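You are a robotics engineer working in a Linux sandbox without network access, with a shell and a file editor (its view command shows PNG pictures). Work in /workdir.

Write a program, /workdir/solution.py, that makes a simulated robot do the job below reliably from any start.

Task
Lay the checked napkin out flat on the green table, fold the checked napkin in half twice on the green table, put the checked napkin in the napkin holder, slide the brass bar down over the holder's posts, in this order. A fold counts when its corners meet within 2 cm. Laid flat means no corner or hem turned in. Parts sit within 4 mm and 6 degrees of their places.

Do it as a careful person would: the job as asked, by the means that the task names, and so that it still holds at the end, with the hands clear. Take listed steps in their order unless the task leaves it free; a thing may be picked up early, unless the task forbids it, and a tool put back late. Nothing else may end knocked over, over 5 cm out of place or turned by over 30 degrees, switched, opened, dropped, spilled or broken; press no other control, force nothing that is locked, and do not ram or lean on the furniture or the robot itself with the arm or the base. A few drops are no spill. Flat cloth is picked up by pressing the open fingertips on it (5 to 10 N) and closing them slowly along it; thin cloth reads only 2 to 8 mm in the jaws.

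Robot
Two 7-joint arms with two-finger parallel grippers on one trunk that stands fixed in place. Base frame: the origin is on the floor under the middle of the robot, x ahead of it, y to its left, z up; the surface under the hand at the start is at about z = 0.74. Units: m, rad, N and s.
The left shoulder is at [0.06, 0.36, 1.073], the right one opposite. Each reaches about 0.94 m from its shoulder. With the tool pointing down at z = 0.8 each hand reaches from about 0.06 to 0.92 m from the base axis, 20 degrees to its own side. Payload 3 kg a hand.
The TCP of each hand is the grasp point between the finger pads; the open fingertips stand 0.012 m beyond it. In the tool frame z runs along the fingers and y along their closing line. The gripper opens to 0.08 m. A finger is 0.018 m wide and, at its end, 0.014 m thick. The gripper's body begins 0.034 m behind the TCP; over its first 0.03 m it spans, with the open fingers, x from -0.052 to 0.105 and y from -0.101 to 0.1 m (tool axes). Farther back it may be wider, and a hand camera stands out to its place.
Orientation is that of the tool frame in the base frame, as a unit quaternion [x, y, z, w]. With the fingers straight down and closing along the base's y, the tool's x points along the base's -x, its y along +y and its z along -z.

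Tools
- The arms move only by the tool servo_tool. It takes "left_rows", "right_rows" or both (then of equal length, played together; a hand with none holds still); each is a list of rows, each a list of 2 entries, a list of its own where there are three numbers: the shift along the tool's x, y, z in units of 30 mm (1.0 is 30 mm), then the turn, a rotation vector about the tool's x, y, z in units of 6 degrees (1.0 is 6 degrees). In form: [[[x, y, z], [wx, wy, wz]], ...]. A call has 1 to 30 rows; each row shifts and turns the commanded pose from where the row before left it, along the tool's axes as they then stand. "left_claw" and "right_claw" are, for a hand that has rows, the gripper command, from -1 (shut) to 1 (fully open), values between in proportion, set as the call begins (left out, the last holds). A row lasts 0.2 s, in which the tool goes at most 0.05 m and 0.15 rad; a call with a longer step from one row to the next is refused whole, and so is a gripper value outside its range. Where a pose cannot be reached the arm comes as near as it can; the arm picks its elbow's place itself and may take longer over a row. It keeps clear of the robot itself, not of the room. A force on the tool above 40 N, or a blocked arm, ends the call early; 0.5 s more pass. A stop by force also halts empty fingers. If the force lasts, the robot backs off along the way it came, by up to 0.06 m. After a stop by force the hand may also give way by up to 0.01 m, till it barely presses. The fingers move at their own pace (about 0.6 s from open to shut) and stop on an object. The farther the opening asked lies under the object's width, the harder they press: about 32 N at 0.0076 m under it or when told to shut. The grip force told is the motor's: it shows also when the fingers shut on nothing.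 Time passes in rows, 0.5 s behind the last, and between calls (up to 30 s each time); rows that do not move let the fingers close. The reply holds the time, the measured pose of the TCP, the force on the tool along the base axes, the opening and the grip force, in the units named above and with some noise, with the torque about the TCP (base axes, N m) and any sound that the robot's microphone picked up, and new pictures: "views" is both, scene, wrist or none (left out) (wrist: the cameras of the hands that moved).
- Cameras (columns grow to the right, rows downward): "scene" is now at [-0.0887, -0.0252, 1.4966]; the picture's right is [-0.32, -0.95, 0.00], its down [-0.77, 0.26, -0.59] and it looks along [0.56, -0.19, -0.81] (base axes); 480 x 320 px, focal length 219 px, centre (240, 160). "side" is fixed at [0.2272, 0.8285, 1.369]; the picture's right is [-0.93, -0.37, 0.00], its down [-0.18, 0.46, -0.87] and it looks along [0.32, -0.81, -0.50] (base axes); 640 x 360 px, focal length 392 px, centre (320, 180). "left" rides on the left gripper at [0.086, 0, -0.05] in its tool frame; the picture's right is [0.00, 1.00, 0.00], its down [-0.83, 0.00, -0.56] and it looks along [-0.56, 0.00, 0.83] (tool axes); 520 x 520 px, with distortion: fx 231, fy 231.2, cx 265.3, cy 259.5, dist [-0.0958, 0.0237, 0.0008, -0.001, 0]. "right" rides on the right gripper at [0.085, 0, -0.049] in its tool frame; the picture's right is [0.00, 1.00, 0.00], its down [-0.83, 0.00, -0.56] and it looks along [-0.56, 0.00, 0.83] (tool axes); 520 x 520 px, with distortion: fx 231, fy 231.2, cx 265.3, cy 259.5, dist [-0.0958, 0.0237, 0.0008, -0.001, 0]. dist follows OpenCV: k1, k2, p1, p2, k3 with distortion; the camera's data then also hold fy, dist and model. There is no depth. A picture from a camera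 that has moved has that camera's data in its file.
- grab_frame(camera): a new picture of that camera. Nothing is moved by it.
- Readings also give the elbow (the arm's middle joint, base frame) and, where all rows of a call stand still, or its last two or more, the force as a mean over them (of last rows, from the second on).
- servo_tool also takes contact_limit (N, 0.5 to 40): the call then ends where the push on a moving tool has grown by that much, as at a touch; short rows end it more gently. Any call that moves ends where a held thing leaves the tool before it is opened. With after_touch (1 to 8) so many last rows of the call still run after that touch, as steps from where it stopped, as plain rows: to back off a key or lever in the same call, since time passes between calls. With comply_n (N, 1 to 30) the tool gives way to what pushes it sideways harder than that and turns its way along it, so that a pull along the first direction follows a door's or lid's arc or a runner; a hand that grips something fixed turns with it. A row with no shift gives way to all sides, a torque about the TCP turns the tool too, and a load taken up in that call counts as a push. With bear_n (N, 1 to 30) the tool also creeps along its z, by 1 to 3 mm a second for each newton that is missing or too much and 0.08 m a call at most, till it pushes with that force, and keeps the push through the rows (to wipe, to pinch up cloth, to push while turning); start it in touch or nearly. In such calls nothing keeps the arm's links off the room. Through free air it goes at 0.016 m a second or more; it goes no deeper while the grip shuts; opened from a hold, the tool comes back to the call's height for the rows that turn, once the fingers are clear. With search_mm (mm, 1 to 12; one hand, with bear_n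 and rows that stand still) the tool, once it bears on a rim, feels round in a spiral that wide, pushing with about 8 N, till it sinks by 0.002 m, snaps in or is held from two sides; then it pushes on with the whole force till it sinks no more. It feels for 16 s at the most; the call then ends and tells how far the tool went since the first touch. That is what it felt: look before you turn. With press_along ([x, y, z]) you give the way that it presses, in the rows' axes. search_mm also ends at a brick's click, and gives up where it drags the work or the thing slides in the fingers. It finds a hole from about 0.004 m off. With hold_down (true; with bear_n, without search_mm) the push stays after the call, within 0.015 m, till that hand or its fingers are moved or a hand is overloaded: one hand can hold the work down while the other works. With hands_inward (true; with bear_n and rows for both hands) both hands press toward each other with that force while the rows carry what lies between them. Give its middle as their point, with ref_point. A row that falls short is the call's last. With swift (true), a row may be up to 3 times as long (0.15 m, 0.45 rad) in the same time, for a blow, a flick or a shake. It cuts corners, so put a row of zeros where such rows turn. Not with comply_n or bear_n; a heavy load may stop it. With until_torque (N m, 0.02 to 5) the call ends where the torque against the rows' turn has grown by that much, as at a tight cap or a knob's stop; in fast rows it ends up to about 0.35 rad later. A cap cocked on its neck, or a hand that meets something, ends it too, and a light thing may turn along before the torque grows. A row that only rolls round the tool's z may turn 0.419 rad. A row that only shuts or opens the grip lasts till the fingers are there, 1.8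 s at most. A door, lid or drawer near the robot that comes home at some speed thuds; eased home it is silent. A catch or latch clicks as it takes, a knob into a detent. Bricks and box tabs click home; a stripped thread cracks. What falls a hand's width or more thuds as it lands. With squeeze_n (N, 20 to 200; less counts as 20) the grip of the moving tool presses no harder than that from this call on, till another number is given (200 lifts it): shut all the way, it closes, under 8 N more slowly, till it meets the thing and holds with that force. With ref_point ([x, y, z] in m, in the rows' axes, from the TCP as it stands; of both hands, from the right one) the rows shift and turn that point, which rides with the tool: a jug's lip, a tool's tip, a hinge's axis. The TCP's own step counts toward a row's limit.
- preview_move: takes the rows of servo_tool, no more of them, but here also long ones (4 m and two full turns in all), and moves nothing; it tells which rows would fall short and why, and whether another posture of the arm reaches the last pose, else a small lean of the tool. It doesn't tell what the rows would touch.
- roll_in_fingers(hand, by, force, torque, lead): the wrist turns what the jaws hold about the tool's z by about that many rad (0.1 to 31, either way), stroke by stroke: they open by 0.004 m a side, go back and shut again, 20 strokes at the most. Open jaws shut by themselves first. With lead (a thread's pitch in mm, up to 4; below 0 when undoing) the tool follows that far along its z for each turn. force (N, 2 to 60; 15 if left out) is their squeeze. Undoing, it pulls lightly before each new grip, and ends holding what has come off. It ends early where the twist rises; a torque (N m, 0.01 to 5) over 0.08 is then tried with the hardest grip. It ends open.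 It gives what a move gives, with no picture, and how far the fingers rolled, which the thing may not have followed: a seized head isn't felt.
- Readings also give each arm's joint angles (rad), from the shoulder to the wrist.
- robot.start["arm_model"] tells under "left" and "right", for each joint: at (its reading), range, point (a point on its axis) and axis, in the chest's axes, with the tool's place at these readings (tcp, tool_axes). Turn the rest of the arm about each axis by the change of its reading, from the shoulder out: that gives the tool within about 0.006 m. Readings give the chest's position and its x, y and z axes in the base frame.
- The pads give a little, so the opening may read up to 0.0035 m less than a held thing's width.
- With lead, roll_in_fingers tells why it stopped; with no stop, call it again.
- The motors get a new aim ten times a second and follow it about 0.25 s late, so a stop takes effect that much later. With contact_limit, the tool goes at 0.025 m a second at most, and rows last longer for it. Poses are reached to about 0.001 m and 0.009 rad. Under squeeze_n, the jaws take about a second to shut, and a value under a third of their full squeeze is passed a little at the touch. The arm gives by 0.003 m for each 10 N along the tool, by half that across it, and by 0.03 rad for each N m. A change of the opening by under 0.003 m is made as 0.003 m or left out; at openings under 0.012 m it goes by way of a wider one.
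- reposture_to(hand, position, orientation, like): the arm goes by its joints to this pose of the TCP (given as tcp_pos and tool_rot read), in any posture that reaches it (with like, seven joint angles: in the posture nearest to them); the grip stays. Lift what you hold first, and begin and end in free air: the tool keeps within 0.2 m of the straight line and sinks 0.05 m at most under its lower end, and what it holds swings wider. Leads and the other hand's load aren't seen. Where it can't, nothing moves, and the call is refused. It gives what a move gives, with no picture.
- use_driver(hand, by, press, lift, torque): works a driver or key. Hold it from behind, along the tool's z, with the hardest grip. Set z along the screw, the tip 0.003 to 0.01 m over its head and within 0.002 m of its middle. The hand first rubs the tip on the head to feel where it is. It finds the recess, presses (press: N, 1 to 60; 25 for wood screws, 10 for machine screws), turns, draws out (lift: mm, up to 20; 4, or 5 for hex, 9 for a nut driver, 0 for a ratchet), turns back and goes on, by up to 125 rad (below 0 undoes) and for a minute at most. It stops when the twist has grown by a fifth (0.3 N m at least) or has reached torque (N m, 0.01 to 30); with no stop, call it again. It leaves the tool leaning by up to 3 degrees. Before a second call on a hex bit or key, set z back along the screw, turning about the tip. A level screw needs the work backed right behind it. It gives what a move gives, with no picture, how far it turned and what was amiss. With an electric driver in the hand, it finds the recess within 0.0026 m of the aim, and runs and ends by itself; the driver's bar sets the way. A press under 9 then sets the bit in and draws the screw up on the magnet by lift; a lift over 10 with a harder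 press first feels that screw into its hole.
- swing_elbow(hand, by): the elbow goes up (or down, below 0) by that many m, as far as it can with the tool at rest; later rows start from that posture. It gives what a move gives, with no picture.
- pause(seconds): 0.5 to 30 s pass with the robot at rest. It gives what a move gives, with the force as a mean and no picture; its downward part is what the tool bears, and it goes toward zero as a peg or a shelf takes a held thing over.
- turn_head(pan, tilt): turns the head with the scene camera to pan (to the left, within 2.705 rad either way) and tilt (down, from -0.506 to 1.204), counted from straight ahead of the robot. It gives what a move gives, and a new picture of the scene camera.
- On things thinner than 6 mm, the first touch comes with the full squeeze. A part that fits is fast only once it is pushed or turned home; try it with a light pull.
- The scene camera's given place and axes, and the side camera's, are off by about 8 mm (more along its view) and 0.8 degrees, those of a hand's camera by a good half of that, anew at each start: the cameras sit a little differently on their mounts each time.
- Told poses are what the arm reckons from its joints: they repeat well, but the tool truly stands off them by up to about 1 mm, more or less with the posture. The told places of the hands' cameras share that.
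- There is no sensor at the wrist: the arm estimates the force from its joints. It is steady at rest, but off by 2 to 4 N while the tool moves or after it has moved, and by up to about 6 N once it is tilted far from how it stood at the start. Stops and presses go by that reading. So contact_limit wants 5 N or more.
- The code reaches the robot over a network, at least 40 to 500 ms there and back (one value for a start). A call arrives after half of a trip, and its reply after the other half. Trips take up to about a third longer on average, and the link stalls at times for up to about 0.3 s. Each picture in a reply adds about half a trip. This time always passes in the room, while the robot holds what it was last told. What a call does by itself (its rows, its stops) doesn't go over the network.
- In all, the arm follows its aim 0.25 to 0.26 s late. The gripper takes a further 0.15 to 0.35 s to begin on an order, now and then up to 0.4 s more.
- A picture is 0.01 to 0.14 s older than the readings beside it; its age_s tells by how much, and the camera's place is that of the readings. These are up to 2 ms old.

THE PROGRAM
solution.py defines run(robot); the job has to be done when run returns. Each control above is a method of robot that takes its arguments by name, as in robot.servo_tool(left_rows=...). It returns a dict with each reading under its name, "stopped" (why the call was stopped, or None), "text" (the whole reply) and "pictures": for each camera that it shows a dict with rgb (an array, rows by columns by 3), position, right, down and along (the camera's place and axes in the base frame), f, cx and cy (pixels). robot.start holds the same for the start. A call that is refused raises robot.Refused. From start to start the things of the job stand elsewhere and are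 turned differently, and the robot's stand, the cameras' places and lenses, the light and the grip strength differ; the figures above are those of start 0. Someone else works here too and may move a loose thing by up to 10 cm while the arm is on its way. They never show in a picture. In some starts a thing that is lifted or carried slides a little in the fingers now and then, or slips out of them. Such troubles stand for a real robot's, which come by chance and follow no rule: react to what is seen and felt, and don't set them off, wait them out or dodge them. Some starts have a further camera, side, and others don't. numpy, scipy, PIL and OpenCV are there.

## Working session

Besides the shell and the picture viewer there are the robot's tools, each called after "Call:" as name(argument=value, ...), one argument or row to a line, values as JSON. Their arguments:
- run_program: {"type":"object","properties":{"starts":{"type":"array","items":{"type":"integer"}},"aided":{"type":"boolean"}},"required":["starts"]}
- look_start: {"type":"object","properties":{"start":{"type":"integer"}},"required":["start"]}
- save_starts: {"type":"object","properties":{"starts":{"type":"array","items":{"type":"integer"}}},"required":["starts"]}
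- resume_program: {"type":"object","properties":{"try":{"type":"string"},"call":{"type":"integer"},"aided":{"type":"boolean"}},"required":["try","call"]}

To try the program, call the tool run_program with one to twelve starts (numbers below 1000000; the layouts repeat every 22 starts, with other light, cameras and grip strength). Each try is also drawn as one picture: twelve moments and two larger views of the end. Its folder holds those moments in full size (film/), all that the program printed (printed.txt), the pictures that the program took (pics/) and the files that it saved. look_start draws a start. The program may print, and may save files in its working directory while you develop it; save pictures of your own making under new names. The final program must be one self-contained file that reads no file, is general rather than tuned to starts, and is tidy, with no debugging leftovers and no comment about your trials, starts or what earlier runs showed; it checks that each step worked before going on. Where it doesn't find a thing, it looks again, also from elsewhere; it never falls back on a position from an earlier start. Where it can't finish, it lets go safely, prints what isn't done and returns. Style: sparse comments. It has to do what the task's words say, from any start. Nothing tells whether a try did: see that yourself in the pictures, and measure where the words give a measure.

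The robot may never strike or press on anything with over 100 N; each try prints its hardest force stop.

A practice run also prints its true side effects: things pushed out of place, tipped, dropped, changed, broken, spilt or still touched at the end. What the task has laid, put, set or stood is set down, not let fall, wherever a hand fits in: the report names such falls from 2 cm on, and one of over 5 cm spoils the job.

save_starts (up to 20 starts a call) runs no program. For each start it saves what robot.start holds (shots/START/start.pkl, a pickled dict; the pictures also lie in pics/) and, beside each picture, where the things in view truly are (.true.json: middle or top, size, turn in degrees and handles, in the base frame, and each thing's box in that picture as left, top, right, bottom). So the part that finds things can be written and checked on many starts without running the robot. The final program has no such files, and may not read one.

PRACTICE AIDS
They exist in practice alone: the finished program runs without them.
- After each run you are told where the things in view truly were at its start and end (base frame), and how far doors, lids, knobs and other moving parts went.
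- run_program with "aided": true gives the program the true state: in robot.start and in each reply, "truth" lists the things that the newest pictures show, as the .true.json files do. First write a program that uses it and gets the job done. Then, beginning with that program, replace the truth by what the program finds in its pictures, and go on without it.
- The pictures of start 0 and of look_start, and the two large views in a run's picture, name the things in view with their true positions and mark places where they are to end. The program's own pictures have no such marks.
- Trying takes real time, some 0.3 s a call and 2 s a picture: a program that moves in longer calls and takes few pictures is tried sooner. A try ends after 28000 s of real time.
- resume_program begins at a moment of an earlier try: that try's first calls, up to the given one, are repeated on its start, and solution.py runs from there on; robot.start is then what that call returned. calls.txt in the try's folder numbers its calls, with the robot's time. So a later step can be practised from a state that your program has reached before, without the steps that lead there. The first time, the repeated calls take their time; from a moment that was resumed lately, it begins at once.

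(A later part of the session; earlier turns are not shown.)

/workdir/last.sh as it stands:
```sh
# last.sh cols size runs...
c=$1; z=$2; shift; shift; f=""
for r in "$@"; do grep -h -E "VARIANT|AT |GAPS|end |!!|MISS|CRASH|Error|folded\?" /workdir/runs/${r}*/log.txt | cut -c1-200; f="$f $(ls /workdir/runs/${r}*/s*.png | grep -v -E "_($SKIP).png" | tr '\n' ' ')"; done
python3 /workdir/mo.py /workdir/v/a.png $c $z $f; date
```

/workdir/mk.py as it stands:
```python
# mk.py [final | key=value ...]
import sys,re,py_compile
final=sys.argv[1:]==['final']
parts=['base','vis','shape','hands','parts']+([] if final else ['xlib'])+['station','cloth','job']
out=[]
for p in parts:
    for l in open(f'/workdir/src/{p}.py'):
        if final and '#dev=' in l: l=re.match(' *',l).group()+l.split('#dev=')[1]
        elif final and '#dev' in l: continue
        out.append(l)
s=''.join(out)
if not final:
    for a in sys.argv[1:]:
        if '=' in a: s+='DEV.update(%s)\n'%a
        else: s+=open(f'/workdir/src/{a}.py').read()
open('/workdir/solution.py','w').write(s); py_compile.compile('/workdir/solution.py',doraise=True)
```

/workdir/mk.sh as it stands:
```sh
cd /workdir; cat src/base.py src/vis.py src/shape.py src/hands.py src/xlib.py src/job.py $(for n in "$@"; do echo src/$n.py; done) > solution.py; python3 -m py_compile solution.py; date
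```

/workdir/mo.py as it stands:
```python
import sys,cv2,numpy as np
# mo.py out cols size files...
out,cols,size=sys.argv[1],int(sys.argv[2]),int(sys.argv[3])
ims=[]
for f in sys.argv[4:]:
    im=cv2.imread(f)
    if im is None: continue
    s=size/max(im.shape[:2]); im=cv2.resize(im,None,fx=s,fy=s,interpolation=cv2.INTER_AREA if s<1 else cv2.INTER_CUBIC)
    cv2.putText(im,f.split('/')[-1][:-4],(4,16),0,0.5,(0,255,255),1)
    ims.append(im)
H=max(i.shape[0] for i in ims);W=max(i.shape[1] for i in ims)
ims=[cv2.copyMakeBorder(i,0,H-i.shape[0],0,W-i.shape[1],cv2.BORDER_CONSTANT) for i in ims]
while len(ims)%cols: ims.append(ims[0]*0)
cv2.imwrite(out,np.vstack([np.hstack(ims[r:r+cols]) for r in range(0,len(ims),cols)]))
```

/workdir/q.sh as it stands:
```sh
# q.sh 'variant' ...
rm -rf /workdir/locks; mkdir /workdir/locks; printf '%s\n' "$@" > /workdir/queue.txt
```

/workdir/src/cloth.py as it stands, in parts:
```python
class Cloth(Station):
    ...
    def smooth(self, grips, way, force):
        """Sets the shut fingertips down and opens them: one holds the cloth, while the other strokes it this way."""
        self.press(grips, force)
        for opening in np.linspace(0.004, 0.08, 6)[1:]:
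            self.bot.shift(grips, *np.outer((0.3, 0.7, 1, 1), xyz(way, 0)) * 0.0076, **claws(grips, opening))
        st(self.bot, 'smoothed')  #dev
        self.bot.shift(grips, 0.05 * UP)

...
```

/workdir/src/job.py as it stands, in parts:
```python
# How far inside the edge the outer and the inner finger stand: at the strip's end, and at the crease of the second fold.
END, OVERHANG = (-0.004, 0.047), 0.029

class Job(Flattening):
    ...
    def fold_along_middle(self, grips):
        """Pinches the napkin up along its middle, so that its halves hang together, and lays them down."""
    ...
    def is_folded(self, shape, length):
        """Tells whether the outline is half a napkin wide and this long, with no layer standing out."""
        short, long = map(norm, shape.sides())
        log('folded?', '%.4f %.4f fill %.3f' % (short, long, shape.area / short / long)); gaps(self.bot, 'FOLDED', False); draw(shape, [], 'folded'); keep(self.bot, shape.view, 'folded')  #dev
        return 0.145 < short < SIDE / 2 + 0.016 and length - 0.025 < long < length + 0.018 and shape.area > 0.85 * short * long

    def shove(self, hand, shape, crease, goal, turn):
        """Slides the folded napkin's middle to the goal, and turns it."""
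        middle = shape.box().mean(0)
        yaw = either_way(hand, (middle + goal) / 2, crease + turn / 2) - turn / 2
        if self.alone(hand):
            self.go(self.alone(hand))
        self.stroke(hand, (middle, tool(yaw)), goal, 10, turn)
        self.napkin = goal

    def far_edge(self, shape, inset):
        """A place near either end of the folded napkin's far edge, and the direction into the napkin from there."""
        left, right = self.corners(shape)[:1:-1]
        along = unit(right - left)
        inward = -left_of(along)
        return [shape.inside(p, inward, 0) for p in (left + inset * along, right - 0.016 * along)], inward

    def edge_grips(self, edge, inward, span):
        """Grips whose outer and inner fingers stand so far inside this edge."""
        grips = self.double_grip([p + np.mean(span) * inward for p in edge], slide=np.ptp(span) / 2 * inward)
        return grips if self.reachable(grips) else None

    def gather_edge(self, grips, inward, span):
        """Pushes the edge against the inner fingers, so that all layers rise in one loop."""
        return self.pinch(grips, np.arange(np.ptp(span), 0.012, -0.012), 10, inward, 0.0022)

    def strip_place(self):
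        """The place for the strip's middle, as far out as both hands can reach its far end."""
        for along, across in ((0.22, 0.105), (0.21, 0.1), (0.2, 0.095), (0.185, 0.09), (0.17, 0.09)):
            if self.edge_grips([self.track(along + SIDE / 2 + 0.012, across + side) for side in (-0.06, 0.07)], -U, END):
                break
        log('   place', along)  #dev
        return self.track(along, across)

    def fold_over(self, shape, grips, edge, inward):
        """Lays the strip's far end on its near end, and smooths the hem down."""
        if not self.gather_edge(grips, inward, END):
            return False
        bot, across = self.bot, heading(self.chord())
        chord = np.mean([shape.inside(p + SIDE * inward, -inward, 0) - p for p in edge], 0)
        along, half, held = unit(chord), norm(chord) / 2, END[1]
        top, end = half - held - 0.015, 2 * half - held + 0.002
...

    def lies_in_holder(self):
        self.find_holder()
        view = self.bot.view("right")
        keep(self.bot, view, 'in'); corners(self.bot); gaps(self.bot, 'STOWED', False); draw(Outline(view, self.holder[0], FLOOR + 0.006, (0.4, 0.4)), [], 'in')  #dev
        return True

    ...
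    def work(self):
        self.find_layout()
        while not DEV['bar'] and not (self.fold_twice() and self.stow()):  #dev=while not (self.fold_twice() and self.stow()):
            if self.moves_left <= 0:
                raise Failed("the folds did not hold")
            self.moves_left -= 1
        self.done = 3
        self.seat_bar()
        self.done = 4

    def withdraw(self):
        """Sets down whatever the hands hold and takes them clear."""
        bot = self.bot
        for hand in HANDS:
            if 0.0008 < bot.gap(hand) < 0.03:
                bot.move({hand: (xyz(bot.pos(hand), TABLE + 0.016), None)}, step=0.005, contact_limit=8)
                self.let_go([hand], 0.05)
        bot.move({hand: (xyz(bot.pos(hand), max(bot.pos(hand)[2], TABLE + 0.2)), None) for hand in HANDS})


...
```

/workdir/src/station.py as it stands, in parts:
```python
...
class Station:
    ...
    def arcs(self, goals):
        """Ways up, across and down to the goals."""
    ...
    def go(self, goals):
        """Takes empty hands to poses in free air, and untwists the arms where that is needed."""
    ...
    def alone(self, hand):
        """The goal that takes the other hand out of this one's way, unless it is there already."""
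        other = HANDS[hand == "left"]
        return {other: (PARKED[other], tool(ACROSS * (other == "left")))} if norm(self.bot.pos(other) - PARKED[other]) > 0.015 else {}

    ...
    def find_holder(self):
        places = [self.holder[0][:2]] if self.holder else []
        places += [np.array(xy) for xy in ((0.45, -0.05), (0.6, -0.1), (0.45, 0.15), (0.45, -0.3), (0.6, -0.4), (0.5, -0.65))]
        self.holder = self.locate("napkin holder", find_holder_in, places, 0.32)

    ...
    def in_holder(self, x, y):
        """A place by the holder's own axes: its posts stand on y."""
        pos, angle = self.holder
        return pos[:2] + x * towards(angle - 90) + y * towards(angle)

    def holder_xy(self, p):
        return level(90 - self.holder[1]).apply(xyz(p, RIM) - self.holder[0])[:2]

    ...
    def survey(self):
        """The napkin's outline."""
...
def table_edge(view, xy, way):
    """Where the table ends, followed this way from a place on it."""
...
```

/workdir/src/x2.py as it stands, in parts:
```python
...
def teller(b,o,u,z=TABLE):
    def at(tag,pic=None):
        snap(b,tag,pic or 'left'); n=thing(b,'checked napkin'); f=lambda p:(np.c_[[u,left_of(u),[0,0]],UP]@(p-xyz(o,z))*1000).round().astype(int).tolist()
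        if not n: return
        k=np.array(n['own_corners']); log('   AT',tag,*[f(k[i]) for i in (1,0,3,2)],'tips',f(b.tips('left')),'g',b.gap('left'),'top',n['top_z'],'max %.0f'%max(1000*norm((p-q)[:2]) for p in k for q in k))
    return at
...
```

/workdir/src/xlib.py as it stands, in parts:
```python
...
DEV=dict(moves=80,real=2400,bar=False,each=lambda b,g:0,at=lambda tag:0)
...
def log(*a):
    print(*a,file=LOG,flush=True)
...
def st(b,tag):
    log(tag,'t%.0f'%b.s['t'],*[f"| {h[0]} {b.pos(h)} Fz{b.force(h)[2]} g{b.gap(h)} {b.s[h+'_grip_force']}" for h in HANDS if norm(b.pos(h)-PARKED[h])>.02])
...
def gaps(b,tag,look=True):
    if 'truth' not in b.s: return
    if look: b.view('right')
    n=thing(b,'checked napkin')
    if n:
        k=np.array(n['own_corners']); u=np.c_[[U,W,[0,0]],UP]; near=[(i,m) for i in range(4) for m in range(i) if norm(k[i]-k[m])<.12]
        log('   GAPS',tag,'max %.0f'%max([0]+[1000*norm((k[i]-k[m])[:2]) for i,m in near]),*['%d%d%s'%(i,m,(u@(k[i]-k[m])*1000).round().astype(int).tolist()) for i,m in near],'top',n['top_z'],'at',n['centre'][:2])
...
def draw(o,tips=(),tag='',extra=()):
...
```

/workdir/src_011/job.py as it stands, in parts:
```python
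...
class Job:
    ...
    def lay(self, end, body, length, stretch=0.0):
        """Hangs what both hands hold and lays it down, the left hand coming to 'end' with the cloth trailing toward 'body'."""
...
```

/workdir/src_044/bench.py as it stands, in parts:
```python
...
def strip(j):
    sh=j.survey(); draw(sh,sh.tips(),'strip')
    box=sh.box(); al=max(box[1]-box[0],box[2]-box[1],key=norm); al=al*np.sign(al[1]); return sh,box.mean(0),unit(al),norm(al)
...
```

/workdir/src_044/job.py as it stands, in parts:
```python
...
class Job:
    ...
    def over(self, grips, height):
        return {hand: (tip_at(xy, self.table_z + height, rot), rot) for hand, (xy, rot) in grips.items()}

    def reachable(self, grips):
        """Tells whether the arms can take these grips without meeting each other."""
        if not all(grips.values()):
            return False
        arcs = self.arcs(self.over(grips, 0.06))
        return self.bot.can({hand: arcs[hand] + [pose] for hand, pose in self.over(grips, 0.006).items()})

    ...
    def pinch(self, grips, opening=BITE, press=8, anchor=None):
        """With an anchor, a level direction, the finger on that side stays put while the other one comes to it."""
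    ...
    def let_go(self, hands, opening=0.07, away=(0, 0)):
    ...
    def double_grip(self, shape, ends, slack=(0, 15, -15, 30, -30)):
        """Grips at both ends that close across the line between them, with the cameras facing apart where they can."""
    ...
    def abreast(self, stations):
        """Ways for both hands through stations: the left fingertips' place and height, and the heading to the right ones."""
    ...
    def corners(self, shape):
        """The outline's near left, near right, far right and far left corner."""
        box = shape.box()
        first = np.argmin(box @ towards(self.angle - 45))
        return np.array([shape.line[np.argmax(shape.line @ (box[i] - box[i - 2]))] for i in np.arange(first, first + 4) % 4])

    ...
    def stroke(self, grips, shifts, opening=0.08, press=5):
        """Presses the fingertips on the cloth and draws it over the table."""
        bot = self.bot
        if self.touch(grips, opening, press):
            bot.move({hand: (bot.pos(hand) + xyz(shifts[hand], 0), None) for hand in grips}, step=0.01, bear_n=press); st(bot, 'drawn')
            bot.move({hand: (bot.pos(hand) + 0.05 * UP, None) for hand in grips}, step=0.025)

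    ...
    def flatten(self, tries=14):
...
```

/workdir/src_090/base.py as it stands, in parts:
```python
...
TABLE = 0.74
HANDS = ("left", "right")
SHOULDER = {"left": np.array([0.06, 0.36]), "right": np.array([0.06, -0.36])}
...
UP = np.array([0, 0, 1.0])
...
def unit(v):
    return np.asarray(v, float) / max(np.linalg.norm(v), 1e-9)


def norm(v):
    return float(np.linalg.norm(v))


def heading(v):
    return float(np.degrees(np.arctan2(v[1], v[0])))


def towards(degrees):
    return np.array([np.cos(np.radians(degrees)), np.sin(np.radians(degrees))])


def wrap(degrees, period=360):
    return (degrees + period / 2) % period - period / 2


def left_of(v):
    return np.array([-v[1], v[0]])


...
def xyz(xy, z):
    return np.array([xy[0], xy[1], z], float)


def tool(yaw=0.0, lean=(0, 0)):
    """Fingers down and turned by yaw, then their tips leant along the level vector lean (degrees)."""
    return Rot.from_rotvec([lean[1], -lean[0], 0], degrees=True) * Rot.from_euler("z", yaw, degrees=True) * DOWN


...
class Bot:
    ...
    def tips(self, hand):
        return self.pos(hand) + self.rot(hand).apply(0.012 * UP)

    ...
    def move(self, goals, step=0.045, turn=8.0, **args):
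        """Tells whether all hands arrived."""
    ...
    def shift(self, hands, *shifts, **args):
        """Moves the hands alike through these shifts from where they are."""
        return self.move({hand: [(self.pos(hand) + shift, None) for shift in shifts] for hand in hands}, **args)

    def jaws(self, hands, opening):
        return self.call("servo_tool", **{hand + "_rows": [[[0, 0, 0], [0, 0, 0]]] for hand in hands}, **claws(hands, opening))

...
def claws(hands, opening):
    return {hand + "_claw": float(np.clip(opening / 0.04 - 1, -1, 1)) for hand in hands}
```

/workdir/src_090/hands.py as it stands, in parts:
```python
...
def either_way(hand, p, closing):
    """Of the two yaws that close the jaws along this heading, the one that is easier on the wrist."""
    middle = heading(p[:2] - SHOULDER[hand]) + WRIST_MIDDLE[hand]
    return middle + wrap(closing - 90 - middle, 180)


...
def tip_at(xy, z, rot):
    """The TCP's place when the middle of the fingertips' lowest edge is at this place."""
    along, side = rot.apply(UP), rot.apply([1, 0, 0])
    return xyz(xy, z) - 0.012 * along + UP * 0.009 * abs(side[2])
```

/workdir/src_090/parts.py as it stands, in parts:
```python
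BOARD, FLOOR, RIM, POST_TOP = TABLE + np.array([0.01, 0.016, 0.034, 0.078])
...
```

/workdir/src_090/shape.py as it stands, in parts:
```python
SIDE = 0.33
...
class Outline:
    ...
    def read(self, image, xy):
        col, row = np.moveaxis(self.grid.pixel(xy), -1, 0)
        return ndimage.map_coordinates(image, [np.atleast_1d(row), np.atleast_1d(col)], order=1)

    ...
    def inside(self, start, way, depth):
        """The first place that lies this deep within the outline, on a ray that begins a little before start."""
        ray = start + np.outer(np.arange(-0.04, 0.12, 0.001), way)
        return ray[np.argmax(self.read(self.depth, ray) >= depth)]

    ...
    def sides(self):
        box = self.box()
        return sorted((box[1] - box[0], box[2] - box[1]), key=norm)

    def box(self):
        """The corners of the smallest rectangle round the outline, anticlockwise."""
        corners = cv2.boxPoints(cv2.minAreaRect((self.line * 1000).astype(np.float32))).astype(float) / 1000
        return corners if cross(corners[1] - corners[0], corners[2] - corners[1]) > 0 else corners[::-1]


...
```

```bash
cd /workdir; SKIP=xx sh last.sh 5 320 100 101
```

```text
=== VARIANT br(j,-1,LEAN,hang=25)
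   AT hang [163, 65, 88] [163, 68, 79] [155, 48, 77] [146, 48, 83] tips [170, 0, 229] g 0.0028 top 1.008 max 26
   AT land [125, 81, 1] [129, 80, -6] [121, 66, -8] [118, 66, -3] tips [69, 1, 126] g 0.0028 top 0.905 max 18
   AT laid [75, 79, 3] [82, 80, 3] [81, 62, 1] [73, 63, 1] tips [-58, -1, 18] g 0.0028 top 0.797 max 19
   AT free [75, 79, 3] [81, 80, 3] [81, 62, 1] [73, 63, 1] tips [-99, -1, 74] g 0.0157 top 0.785 max 19
=== VARIANT br(j,-1,LOW)
   AT hang [324, 64, 88] [322, 65, 80] [289, 68, 84] [276, 65, 90] tips [301, 0, 230] g 0.0028 top 1.01 max 48
   AT land [300, 53, -9] [297, 54, -15] [258, 67, -12] [246, 65, -5] tips [268, 0, 134] g 0.0028 top 0.915 max 55
   AT laid [78, 80, 4] [82, 82, 3] [80, 66, 1] [77, 63, 0] tips [-58, -1, 16] g 0.0028 top 0.795 max 20
   AT free [78, 80, 4] [83, 82, 3] [80, 66, 1] [76, 64, 1] tips [-99, -2, 74] g 0.0157 top 0.78 max 19
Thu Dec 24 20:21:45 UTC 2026
```

View /workdir/v/a.png

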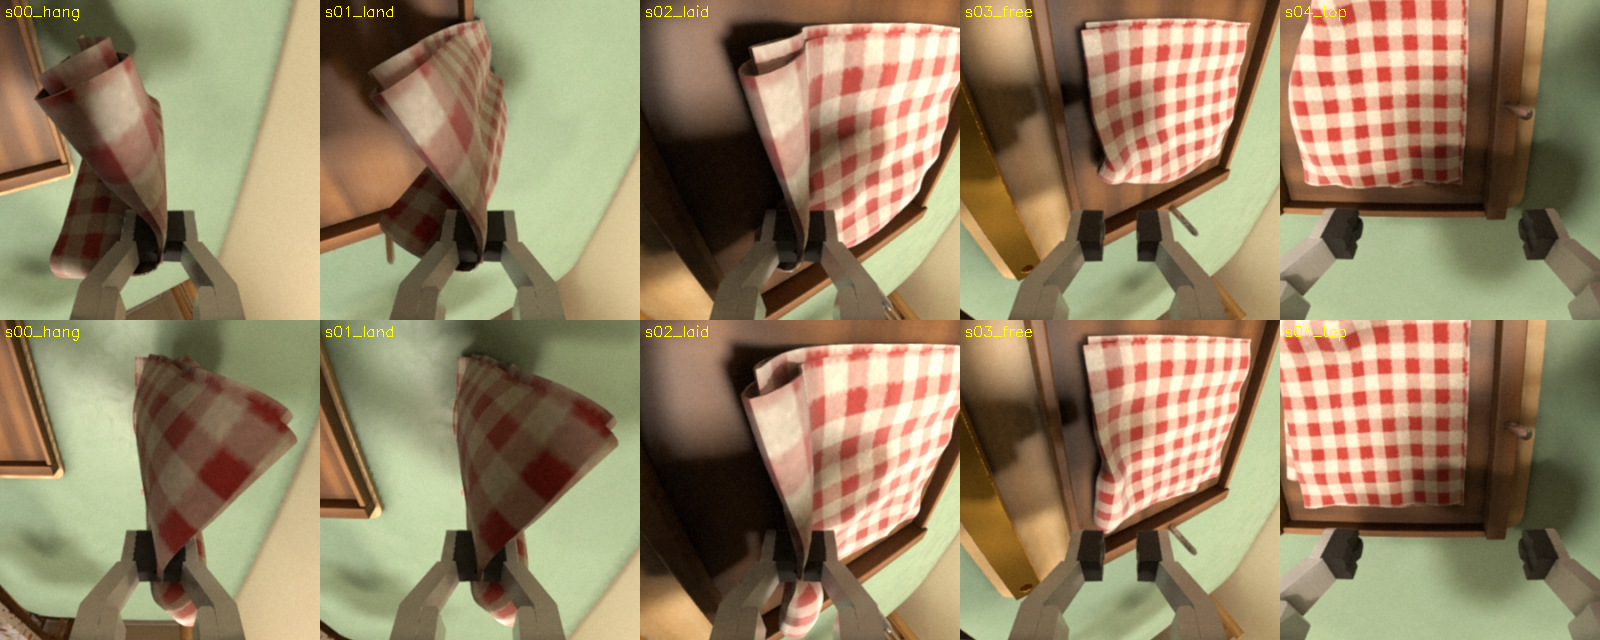

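```bash
cd /workdir; python3 - <<'E'
def sub(f,a,b):
    s=open(f).read(); assert a in s,(f,a); open(f,'w').write(s.replace(a,b,1))
f='src/job.py'
s=open(f).read()
a=s.index('    def shove('); b=s.index('    def lies_in_holder(')
s=s[:a]+'''    def shove(self, hand, shape, crease, goal, turn):
        """Slides the folded napkin's middle to the goal and turns it, with the fingertips in line with its crease."""
        middle = shape.box().mean(0)
        self.go(self.alone(hand))
        self.stroke(hand, (middle, tool(either_way(hand, (middle + goal) / 2, crease + turn / 2) - turn / 2)), goal, 10, turn)
        self.napkin = goal

    def end_grips(self, shape):
        """Grips across the strip's near end, a place on that end before each, and the direction along the strip."""
        left, right = self.corners(shape)[:2]
        across = unit(right - left)
        along = left_of(across)
        edge = [shape.inside(p, along, 0) for p in (left + 0.022 * across, right - 0.016 * across)]
        grips = self.double_grip([p + np.mean(END) * along for p in edge], slide=np.ptp(END) / 2 * along)
        draw(shape, [], 'end', edge)  #dev
        return self.reachable(grips) and (grips, edge, along)

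    def fold_over(self, shape, grips, edge, along):
        """Pushes the strip's near end against the inner fingers, so that both layers rise in one loop, and lays it on the far end."""
        if not self.pinch(grips, np.arange(np.ptp(END), 0.012, -0.012), 10, along, 0.0022):
            return False
        bot, across = self.bot, heading(self.chord())
        chord = np.mean([shape.inside(p + SIDE * along, -along, 0) - p for p in edge], 0) + DEV.get('bias', 0.004) * left_of(along)
        along, half, held = unit(chord), norm(chord) / 2, END[1]
        top, end = half - held - 0.015, 2 * half - held + 0.002
        way = ((held + 0.045, 0.05), (half - 0.02, top), (half + 0.02, top), (end - 0.035, 0.05), (end, 0.012))
        self.lay(self.abreast([(edge[0] + s * along, z, across) for s, z in way]), 0.02)
        self.napkin = np.mean(edge, 0) + 0.75 * chord
        self.let_go(HANDS, 0.03)
        gaps(bot, 'loose')  #dev
        if not DEV.get('iron', 1): return True  #dev
        tilt = Rot.from_rotvec(xyz(-2 * left_of(along), 0), degrees=True)
        grips = {hand: (bot.tips(hand)[:2] - 0.03 * along, tilt * bot.rot(hand)) for hand in HANDS}
        bot.move(self.over(grips, 0.04), **claws(grips, 0.004))
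        bot.move(self.over(grips, 0.02, 0.012), step=0.012)
        self.smooth(grips, along, 6)
        return True

    def fold_strip(self):
        """Slides the strip to where both hands reach both its ends, and folds it. Tells whether that was done."""
        bearing = heading(self.in_holder(0.113, -0.125) - SHOULDER["left"]) - 3.5
        place, axis = SHOULDER["left"] + 0.87 * towards(bearing), bearing + 85
        for _ in range(7):
            shape = self.survey()
            if not self.is_folded(shape, SIDE):
                break
            crease = heading(shape.sides()[1])
            turn = wrap(axis - crease - 45, 180) + 45
            log('   off', 1000 * (shape.box().mean(0) - place), turn)  #dev
            grips = abs(turn) < 4 and norm(shape.box().mean(0) - place) < 0.016 and self.end_grips(shape)
            if not grips:
                self.shove("right", shape, crease, place, turn)
                self.trailing = -W
            elif self.fold_over(shape, *grips):
                return True
        return False

    def fold_twice(self):
        self.done = 0
        grips = self.flatten(self.midline_grips)
        self.done = 1
        return self.fold_along_middle(grips) and self.fold_strip()

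    def stow(self, facing):
        """Slides the napkin, whose last fold faces this way, out over the table's left end and takes it from there."""
        self.find_holder()
        for _ in range(8):
            shape = self.survey()
            if not self.is_folded(shape, SIDE / 2):
                return False
            self.done = 2
            middle, facing = shape.box().mean(0), facing + wrap(heading(shape.sides()[1]) - facing, 90)
            (x, y), turn = self.holder_xy(middle), float(np.clip(wrap(90 - facing), -90, 90))
            if y < -0.06 or abs(turn) > 8:
                goal = self.in_holder(0.25, 0 if x > 0.22 else min(y, -0.28))
                self.shove("right" if y < 0.06 else "left", shape, facing + 90, goal, turn)
                facing += turn
                continue
            edge = np.array([self.in_holder(0.225, 0)[0], table_edge(shape.view, self.in_holder(0.26, 0.17), Y)[1]])
            depth = norm(shape.inside(middle + SIDE / 4 * towards(facing), -towards(facing), 0) - middle)
            log('   end %.4f depth %.4f turn %.1f' % (edge[1], depth, turn))  #dev
            self.shove("left", shape, facing + 90, edge + (OVERHANG - depth) * Y, turn)
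            return self.clamp(edge) and self.bring() and self.lies_in_holder()
        return False

    def clamp(self, edge):
        """Grips the fold that stands out over this place on the table's left end, with one finger above it and one below."""
        bot, rot = self.bot, tool(0, -80 * Y)
        p = xyz(edge + 0.005 * Y, TABLE + 0.004) - rot.apply(0.012 * UP)
        way = [(p + xyz(s * Y, z), tool(0, -lean * Y)) for s, z, lean in ((0.02, 0.16, 40), (0.06, 0.06, 80), (0.045, 0, 80))]
        bot.move({"left": way}, **claws(["left"], 0.08))
        DEV['at']('before')  #dev
        if bot.move({"left": (p, rot)}, step=0.008, contact_limit=8):
            for opening in (0.05, 0.025, 0):
                bot.jaws(["left"], opening)
        DEV['at']('shut')  #dev
        way = [(p + xyz(-s * Y, z), tool(0, -lean * Y)) for s, z, lean in ((0, 0.02, 70), (0.01, 0.06, 45), (0.04, 0.125, 15), (0.11, 0.19, 0))]
        return bot.move({"left": way}, step=0.015, turn=5)

    def bring(self):
        """Draws what hangs from the left hand in over the holder's far wall, which combs its layers straight, and lays it down."""
        bot, ahead, way = self.bot, towards(self.holder[1] + 90), []
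        for x, z, lean in ((0.2, 0.165, 0), (0.17, 0.138, 0), (0.08, 0.135, 0), (0.05, 0.11, 8), (0.01, 0.075, 18), (-0.035, 0.035, 27), (-0.06, 0.014, 30)):
            rot = tool(self.holder[1] - 180, -lean * ahead)
            way.append((tip_at(self.in_holder(x, 0), FLOOR + z, rot), rot))
        bot.move({"left": way[0]}, step=0.025)
        DEV['at']('hang')  #dev
        self.lay({"left": way[1:]}, 0.015)
        DEV['at']('laid')  #dev
        bot.jaws(["left"], 0.016)
        bot.shift(["left"], xyz(0.012 * ahead, 0.002), xyz(0.03 * ahead, 0.016), xyz(0.04 * ahead, 0.07), step=0.008)
        DEV['at']('free')  #dev
        self.napkin = self.in_holder(0, 0)
        return True

'''+s[b:]
s=s.replace('(-0.004, 0.047), 0.029','(-0.004, 0.047), 0.032').replace('self.stow()','self.stow(heading(-U))')
open(f,'w').write(s)
sub('src/station.py','''        bot = self.bot
        bot.move(self.arcs(goals), **claws(goals, 0.08))''','''        bot = self.bot
        if goals:
            bot.move(self.arcs(goals), **claws(goals, 0.08))''')
E
python3 mk.py x2 guard; sh q.sh 'j.fold_strip() and stow(j,210)'
```

```text
(no output)
```

Call:
resume_program(
  try="056_start2",
  call=268,
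  aided=true,
)

```text
start 2: the program ran to its end; ended at 678 s after 59 calls; force stops 0; side effects: none; picture: runs/102_start2/film.png
truly, at the start (base frame, m): checked napkin middle [0.547, -0.731, 0.76], its own corners [[0.65, -0.701, 0.741], [0.567, -0.777, 0.741], [0.573, -0.781, 0.778], [0.492, -0.62, 0.741]], 26% lying open; green table top [0.596, -0.3, 0.74], turned -90.0 degrees; napkin holder top [0.442, -0.02, 0.756], turned -90.0 degrees; brass bar middle [0.277, -0.02, 0.757], turned -90.0 degrees; napkin holder middle [0.442, -0.02, 0.784], turned -90.0 degrees; slim maple board middle [0.405, -0.02, 0.745], turned -90.0 degrees
truly, at the end (base frame, m): checked napkin middle [0.693, -0.023, 0.746], its own corners [[0.741, 0.023, 0.749], [0.644, -0.022, 0.766], [0.801, -0.039, 0.741], [0.802, -0.037, 0.752]], 25% lying open; green table top [0.596, -0.3, 0.74], turned -90.0 degrees; napkin holder top [0.442, -0.02, 0.756], turned -90.0 degrees; brass bar middle [0.277, -0.02, 0.757], turned -90.0 degrees; napkin holder middle [0.442, -0.02, 0.784], turned -90.0 degrees; slim maple board middle [0.405, -0.02, 0.745], turned -90.0 degrees
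```

```bash
cd /workdir; SKIP=xx sh last.sh 5 320 102; grep -E "off|PREV" runs/102*/log.txt; python3 mo.py v/a.png 6 270 runs/102*/d*.png runs/102*/s*.png
```

```text
=== VARIANT j.fold_strip() and stow(j,210)
folded? 0.1699 0.3408 fill 0.976
   GAPS FOLDED max 9 10[9, -1, 0] 32[-6, -4, 11] top 0.755 at [0.533, -0.322]
folded? 0.1718 0.3434 fill 0.969
   GAPS FOLDED max 9 10[8, -4, 0] 32[-6, -4, 11] top 0.753 at [0.626, -0.297]
   GAPS loose max 108 10[-21, 106, 32] 20[79, -19, -6] 30[76, -20, 6] 32[-3, -1, 12] top 0.779 at [0.697, -0.249]
folded? 0.1723 0.1796 fill 0.911
   GAPS FOLDED max 106 10[-11, 106, 27] 20[82, -22, -3] 30[81, -22, 8] 32[-1, -1, 11] top 0.777 at [0.698, -0.247]
folded? 0.1709 0.1838 fill 0.900
   GAPS FOLDED max 107 10[-107, -10, 17] 20[21, 84, -8] 30[23, 82, 3] 32[2, -1, 11] top 0.777 at [0.693, -0.023]
   AT end [203, -3, 10] [300, 42, -7] [361, -18, -4] [360, -20, -15] tips [-21, 369, 243] g 0.0794 top 0.777 max 159
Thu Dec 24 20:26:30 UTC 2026
   off [-95.817 -24.99 ] 5.828377279916403
   off [-2.34   0.121] -0.9424567988291201
```

View /workdir/v/a.png

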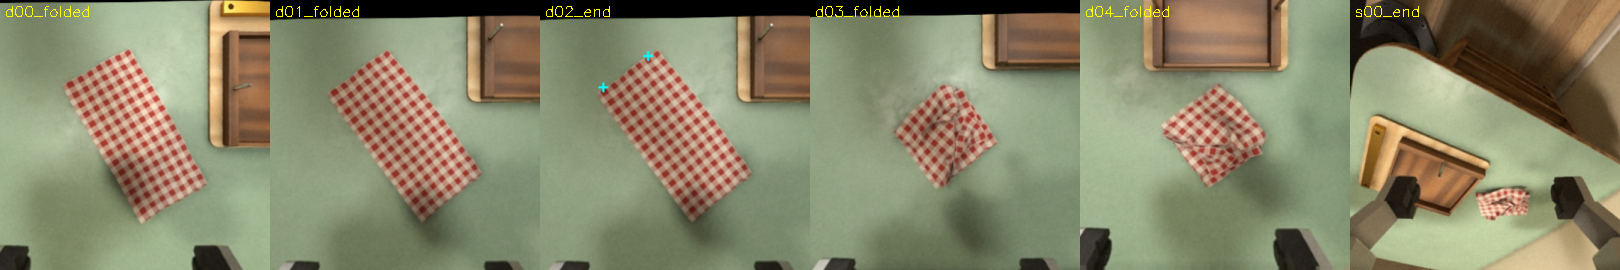

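```bash
cd /workdir; sed -n 8,24p runs/102*/log.txt | cut -c1-220; cat runs/102*/calls.txt | sed -n 280,312p | tr '\n' ';'; ls runs/102*/film
```

```text
     K call 11 real 25 [[0.448, -0.337, 0.741], [0.453, -0.33, 0.741], [0.714, -0.14, 0.741], [0.707, -0.14, 0.752]] 0.51 top 0.753
folded? 0.1718 0.3434 fill 0.969
   GAPS FOLDED max 9 10[8, -4, 0] 32[-6, -4, 11] top 0.753 at [0.626, -0.297]
   off [-2.34   0.121] -0.9424567988291201
touch4 [13. -9.] t614 | l [ 0.476 -0.341  0.757] Fz9.3 g0.0508 0.2 | r [ 0.547 -0.441  0.755] Fz10.0 g0.0508 0.0
shut t622 | l [ 0.494 -0.329  0.757] Fz9.2 g0.0059 5.9 | r [ 0.566 -0.428  0.756] Fz7.9 g0.0063 8.6
lift t624 | l [ 0.512 -0.316  0.781] Fz2.0 g0.0021 43.0 | r [ 0.582 -0.415  0.783] Fz0.3 g0.0032 43.0
laid t628 | l [ 0.693 -0.176  0.768] Fz2.5 g0.0021 43.4 | r [ 0.764 -0.277  0.767] Fz3.4 g0.0032 43.2
   GAPS loose max 108 10[-21, 106, 32] 20[79, -19, -6] 30[76, -20, 6] 32[-3, -1, 12] top 0.779 at [0.697, -0.249]
touch6 [ 44. -20.] t643 | l [ 0.668 -0.193  0.759] Fz6.2 g0.0038 0.0 | r [ 0.739 -0.295  0.757] Fz5.6 g0.0042 0.3
smoothed t651 | l [ 0.698 -0.171  0.76 ] Fz8.3 g0.0798 1.2 | r [ 0.769 -0.274  0.757] Fz7.2 g0.0801 1.3
   part 0.78 0.77 [ 0.442 -0.019  0.774] 90.06068552755005
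FOUND napkin holder (array([ 0.442, -0.019,  0.774]), 90.06068552755005) [ -0.3   1.4 -10.2   0.1]
     K call 48 real 136 [[0.653, -0.199, 0.744], [0.696, -0.296, 0.771], [0.713, -0.139, 0.741], [0.712, -0.139, 0.752]] 0.25 top 0.777
folded? 0.1723 0.1796 fill 0.911
   GAPS FOLDED max 106 10[-11, 106, 27] 20[82, -22, -3] 30[81, -22, 8] 32[-1, -1, 11] top 0.777 at [0.698, -0.247]
touch1 [4.] t669 | r [ 0.696 -0.246  0.755] Fz8.9 g0.0798 0.1
280 601.4 s preview_move;281 606.1 s servo_tool;282 607.6 s servo_tool;283 608.6 s servo_tool;284 610.0 s servo_tool;285 610.9 s servo_tool;286 611.9 s servo_tool;287 613.0 s servo_tool;288 614.0 s servo_tool;289 615.6 s servo_tool;290 617.9 s servo_tool;291 620.4 s servo_tool;292 621.9 s servo_tool;293 623.5 s servo_tool;294 628.0 s servo_tool;295 629.4 s servo_tool;296 631.0 s servo_tool;297 631.2 s grab_frame;298 632.9 s servo_tool;299 634.3 s servo_tool;300 635.4 s servo_tool;301 636.8 s servo_tool;302 637.8 s servo_tool;303 638.9 s servo_tool;304 640.0 s servo_tool;305 641.0 s servo_tool;306 642.0 s servo_tool;307 643.0 s servo_tool;308 644.5 s servo_tool;309 646.1 s servo_tool;310 647.7 s servo_tool;311 649.4 s servo_tool;312 650.9 s servo_tool;00_577s.png
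01_577s.png
02_608s.png
03_608s.png
04_608s.png
05_640s.png
06_640s.png
07_674s.png
08_674s.png
09_674s.png
10_678s.png
11_678s.png
```

View /workdir/runs/102_start2/film.png

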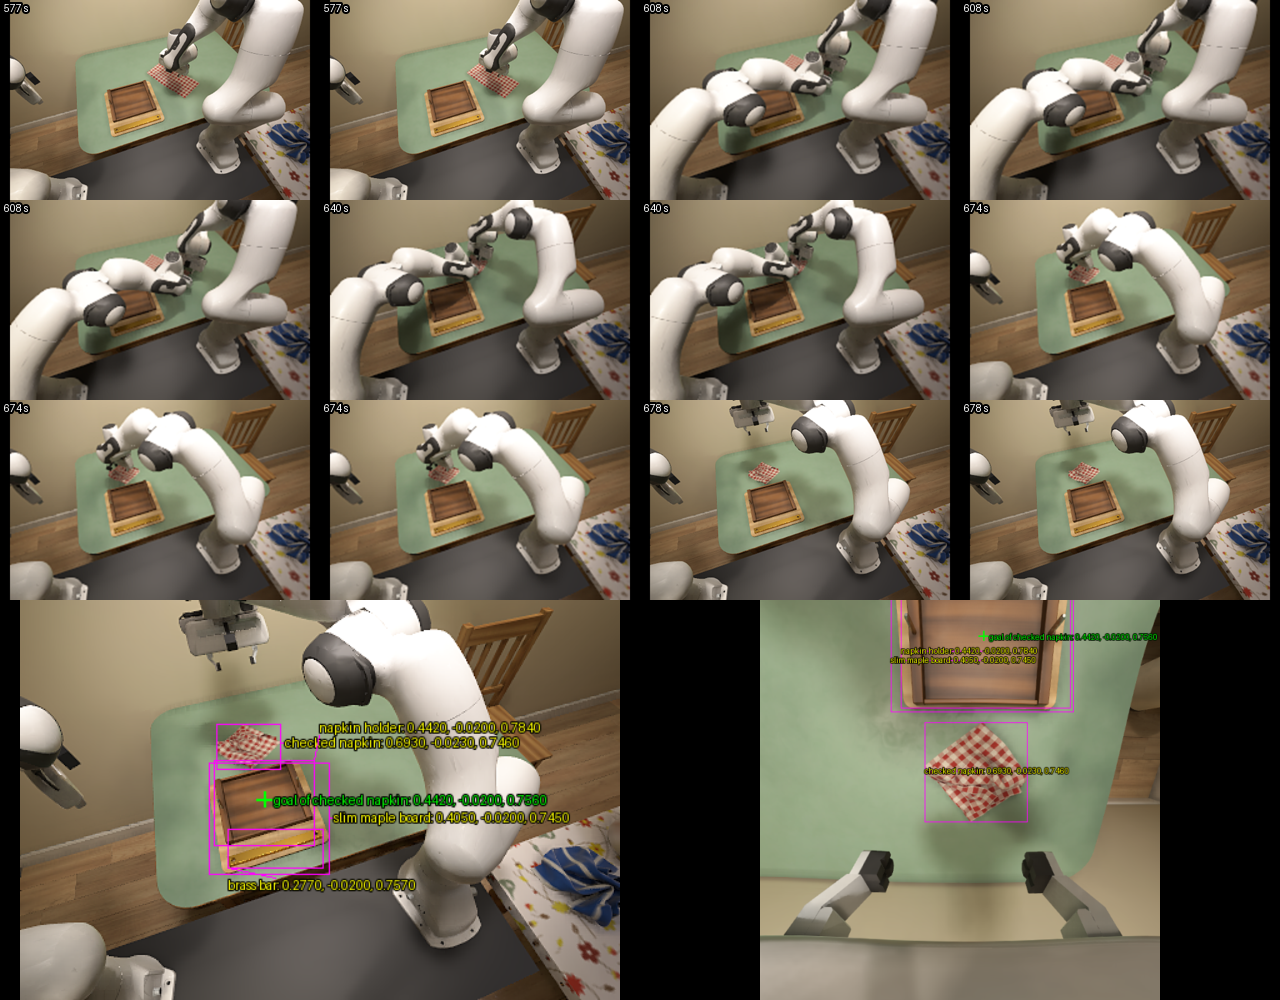

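```bash
cd /workdir; cat >> src/x2.py <<'E'
def pl(j,span=(-.004,.047),force=10,every=.012,inset=.022,anchor=1,pics=True,tilt=0):
    b=j.bot; j.napkin=np.array([.626,-.297]); shape=j.survey()
    left, right = j.corners(shape)[:2]; across = unit(right - left); along = left_of(across)
    edge = [shape.inside(p, along, 0) for p in (left + inset * across, right - 0.016 * across)]
    grips = j.double_grip([p + np.mean(span) * along for p in edge], slide=np.ptp(span) / 2 * along)
    at=teller(b,edge[0],along)
    if pics: DEV['each']=lambda b,g: at('g%.0f'%(1000*g))
    ok=j.pinch(grips, np.arange(np.ptp(span), 0.012, -every), force, along*anchor, 0.0008); st(b,'AT'); at('up')
    b.shift(HANDS,.04*UP+.03*xyz(along,0),step=.015); at('high'); j.e=edge,along,shape
E
python3 mk.py x2 guard; sh q.sh 'pl(j)' 'pl(j,(.012,.068),14)'
```

```text
(no output)
```

Call:
resume_program(
  try="102_start2",
  call=279,
  aided=true,
)

```text
start 2: the program ran to its end; ended at 629 s after 22 calls; force stops 0; side effects: check napkin is still touched; picture: runs/103_start2/film.png
truly, at the start (base frame, m): checked napkin middle [0.547, -0.731, 0.76], its own corners [[0.65, -0.701, 0.741], [0.567, -0.777, 0.741], [0.573, -0.781, 0.778], [0.492, -0.62, 0.741]], 26% lying open; green table top [0.596, -0.3, 0.74], turned -90.0 degrees; napkin holder top [0.442, -0.02, 0.756], turned -90.0 degrees; brass bar middle [0.277, -0.02, 0.757], turned -90.0 degrees; napkin holder middle [0.442, -0.02, 0.784], turned -90.0 degrees; slim maple board middle [0.405, -0.02, 0.745], turned -90.0 degrees
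truly, at the end (base frame, m): checked napkin middle [0.638, -0.293, 0.755], its own corners [[0.527, -0.287, 0.808], [0.515, -0.362, 0.741], [0.714, -0.142, 0.741], [0.708, -0.143, 0.752]], 41% lying open; green table top [0.596, -0.3, 0.74], turned -90.0 degrees; napkin holder top [0.442, -0.02, 0.756], turned -90.0 degrees; brass bar middle [0.277, -0.02, 0.757], turned -90.0 degrees; napkin holder middle [0.442, -0.02, 0.784], turned -90.0 degrees; slim maple board middle [0.405, -0.02, 0.745], turned -90.0 degrees
```

Call:
resume_program(
  try="102_start2",
  call=279,
  aided=true,
)

```text
start 2: the program ran to its end; ended at 629 s after 21 calls; force stops 0; side effects: check napkin is still touched; picture: runs/104_start2/film.png
truly, at the start (base frame, m): checked napkin middle [0.547, -0.731, 0.76], its own corners [[0.65, -0.701, 0.741], [0.567, -0.777, 0.741], [0.573, -0.781, 0.778], [0.492, -0.62, 0.741]], 26% lying open; green table top [0.596, -0.3, 0.74], turned -90.0 degrees; napkin holder top [0.442, -0.02, 0.756], turned -90.0 degrees; brass bar middle [0.277, -0.02, 0.757], turned -90.0 degrees; napkin holder middle [0.442, -0.02, 0.784], turned -90.0 degrees; slim maple board middle [0.405, -0.02, 0.745], turned -90.0 degrees
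truly, at the end (base frame, m): checked napkin middle [0.64, -0.284, 0.76], its own corners [[0.54, -0.269, 0.803], [0.528, -0.286, 0.783], [0.708, -0.139, 0.741], [0.701, -0.139, 0.752]], 37% lying open; green table top [0.596, -0.3, 0.74], turned -90.0 degrees; napkin holder top [0.442, -0.02, 0.756], turned -90.0 degrees; brass bar middle [0.277, -0.02, 0.757], turned -90.0 degrees; napkin holder middle [0.442, -0.02, 0.784], turned -90.0 degrees; slim maple board middle [0.405, -0.02, 0.745], turned -90.0 degrees
```

```bash
cd /workdir; SKIP=xx sh last.sh 6 280 103 104
```

```text
=== VARIANT pl(j)
   AT g39 [9, 23, 3] [4, 19, 5] [325, 26, 12] [330, 24, 1] tips [26, -1, 5] g 0.0385 top 0.753 max 326
   AT g27 [12, 23, 2] [20, 17, 2] [325, 26, 12] [330, 24, 1] tips [33, -2, 6] g 0.0273 top 0.757 max 318
   AT g15 [7, 22, 2] [32, 14, 2] [325, 26, 12] [330, 24, 1] tips [38, -1, 6] g 0.0136 top 0.76 max 323
   AT g0 [10, 22, 1] [42, 14, 3] [325, 26, 12] [330, 24, 1] tips [43, -2, 6] g 0.0049 top 0.76 max 320
AT t626 | l [ 0.512 -0.314  0.782] Fz2.1 g0.0021 42.4 | r [ 0.583 -0.414  0.782] Fz0.8 g0.0032 43.1
   AT up [6, 2, 1] [65, 16, 27] [325, 26, 12] [330, 24, 1] tips [65, -1, 30] g 0.0021 top 0.787 max 324
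   AT high [40, -37, 1] [94, 16, 68] [325, 26, 12] [330, 24, 1] tips [94, 0, 70] g 0.0021 top 0.827 max 297
=== VARIANT pl(j,(.012,.068),14)
   AT g44 [18, 24, 0] [13, 21, 1] [325, 28, 12] [331, 25, 1] tips [46, -1, 6] g 0.0437 top 0.759 max 318
   AT g32 [30, 22, 0] [25, 20, 1] [324, 27, 12] [331, 24, 1] tips [51, -1, 5] g 0.0318 top 0.764 max 306
   AT g20 [39, 23, 0] [37, 22, 1] [324, 27, 12] [331, 24, 1] tips [57, -1, 6] g 0.0196 top 0.764 max 294
   AT g0 [43, 22, 1] [63, 21, 1] [321, 33, 12] [327, 29, 1] tips [65, -2, 6] g 0.0032 top 0.763 max 284
AT t626 | l [ 0.528 -0.301  0.78 ] Fz1.7 g0.0028 11.4 | r [ 0.6   -0.402  0.781] Fz0.7 g0.0024 7.4
   AT up [65, 17, 4] [85, 23, 23] [321, 33, 12] [327, 29, 1] tips [86, 0, 28] g 0.0028 top 0.783 max 262
   AT high [95, 16, 43] [115, 23, 63] [321, 33, 12] [327, 29, 1] tips [116, 0, 68] g 0.0028 top 0.823 max 232
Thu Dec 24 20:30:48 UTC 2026
```

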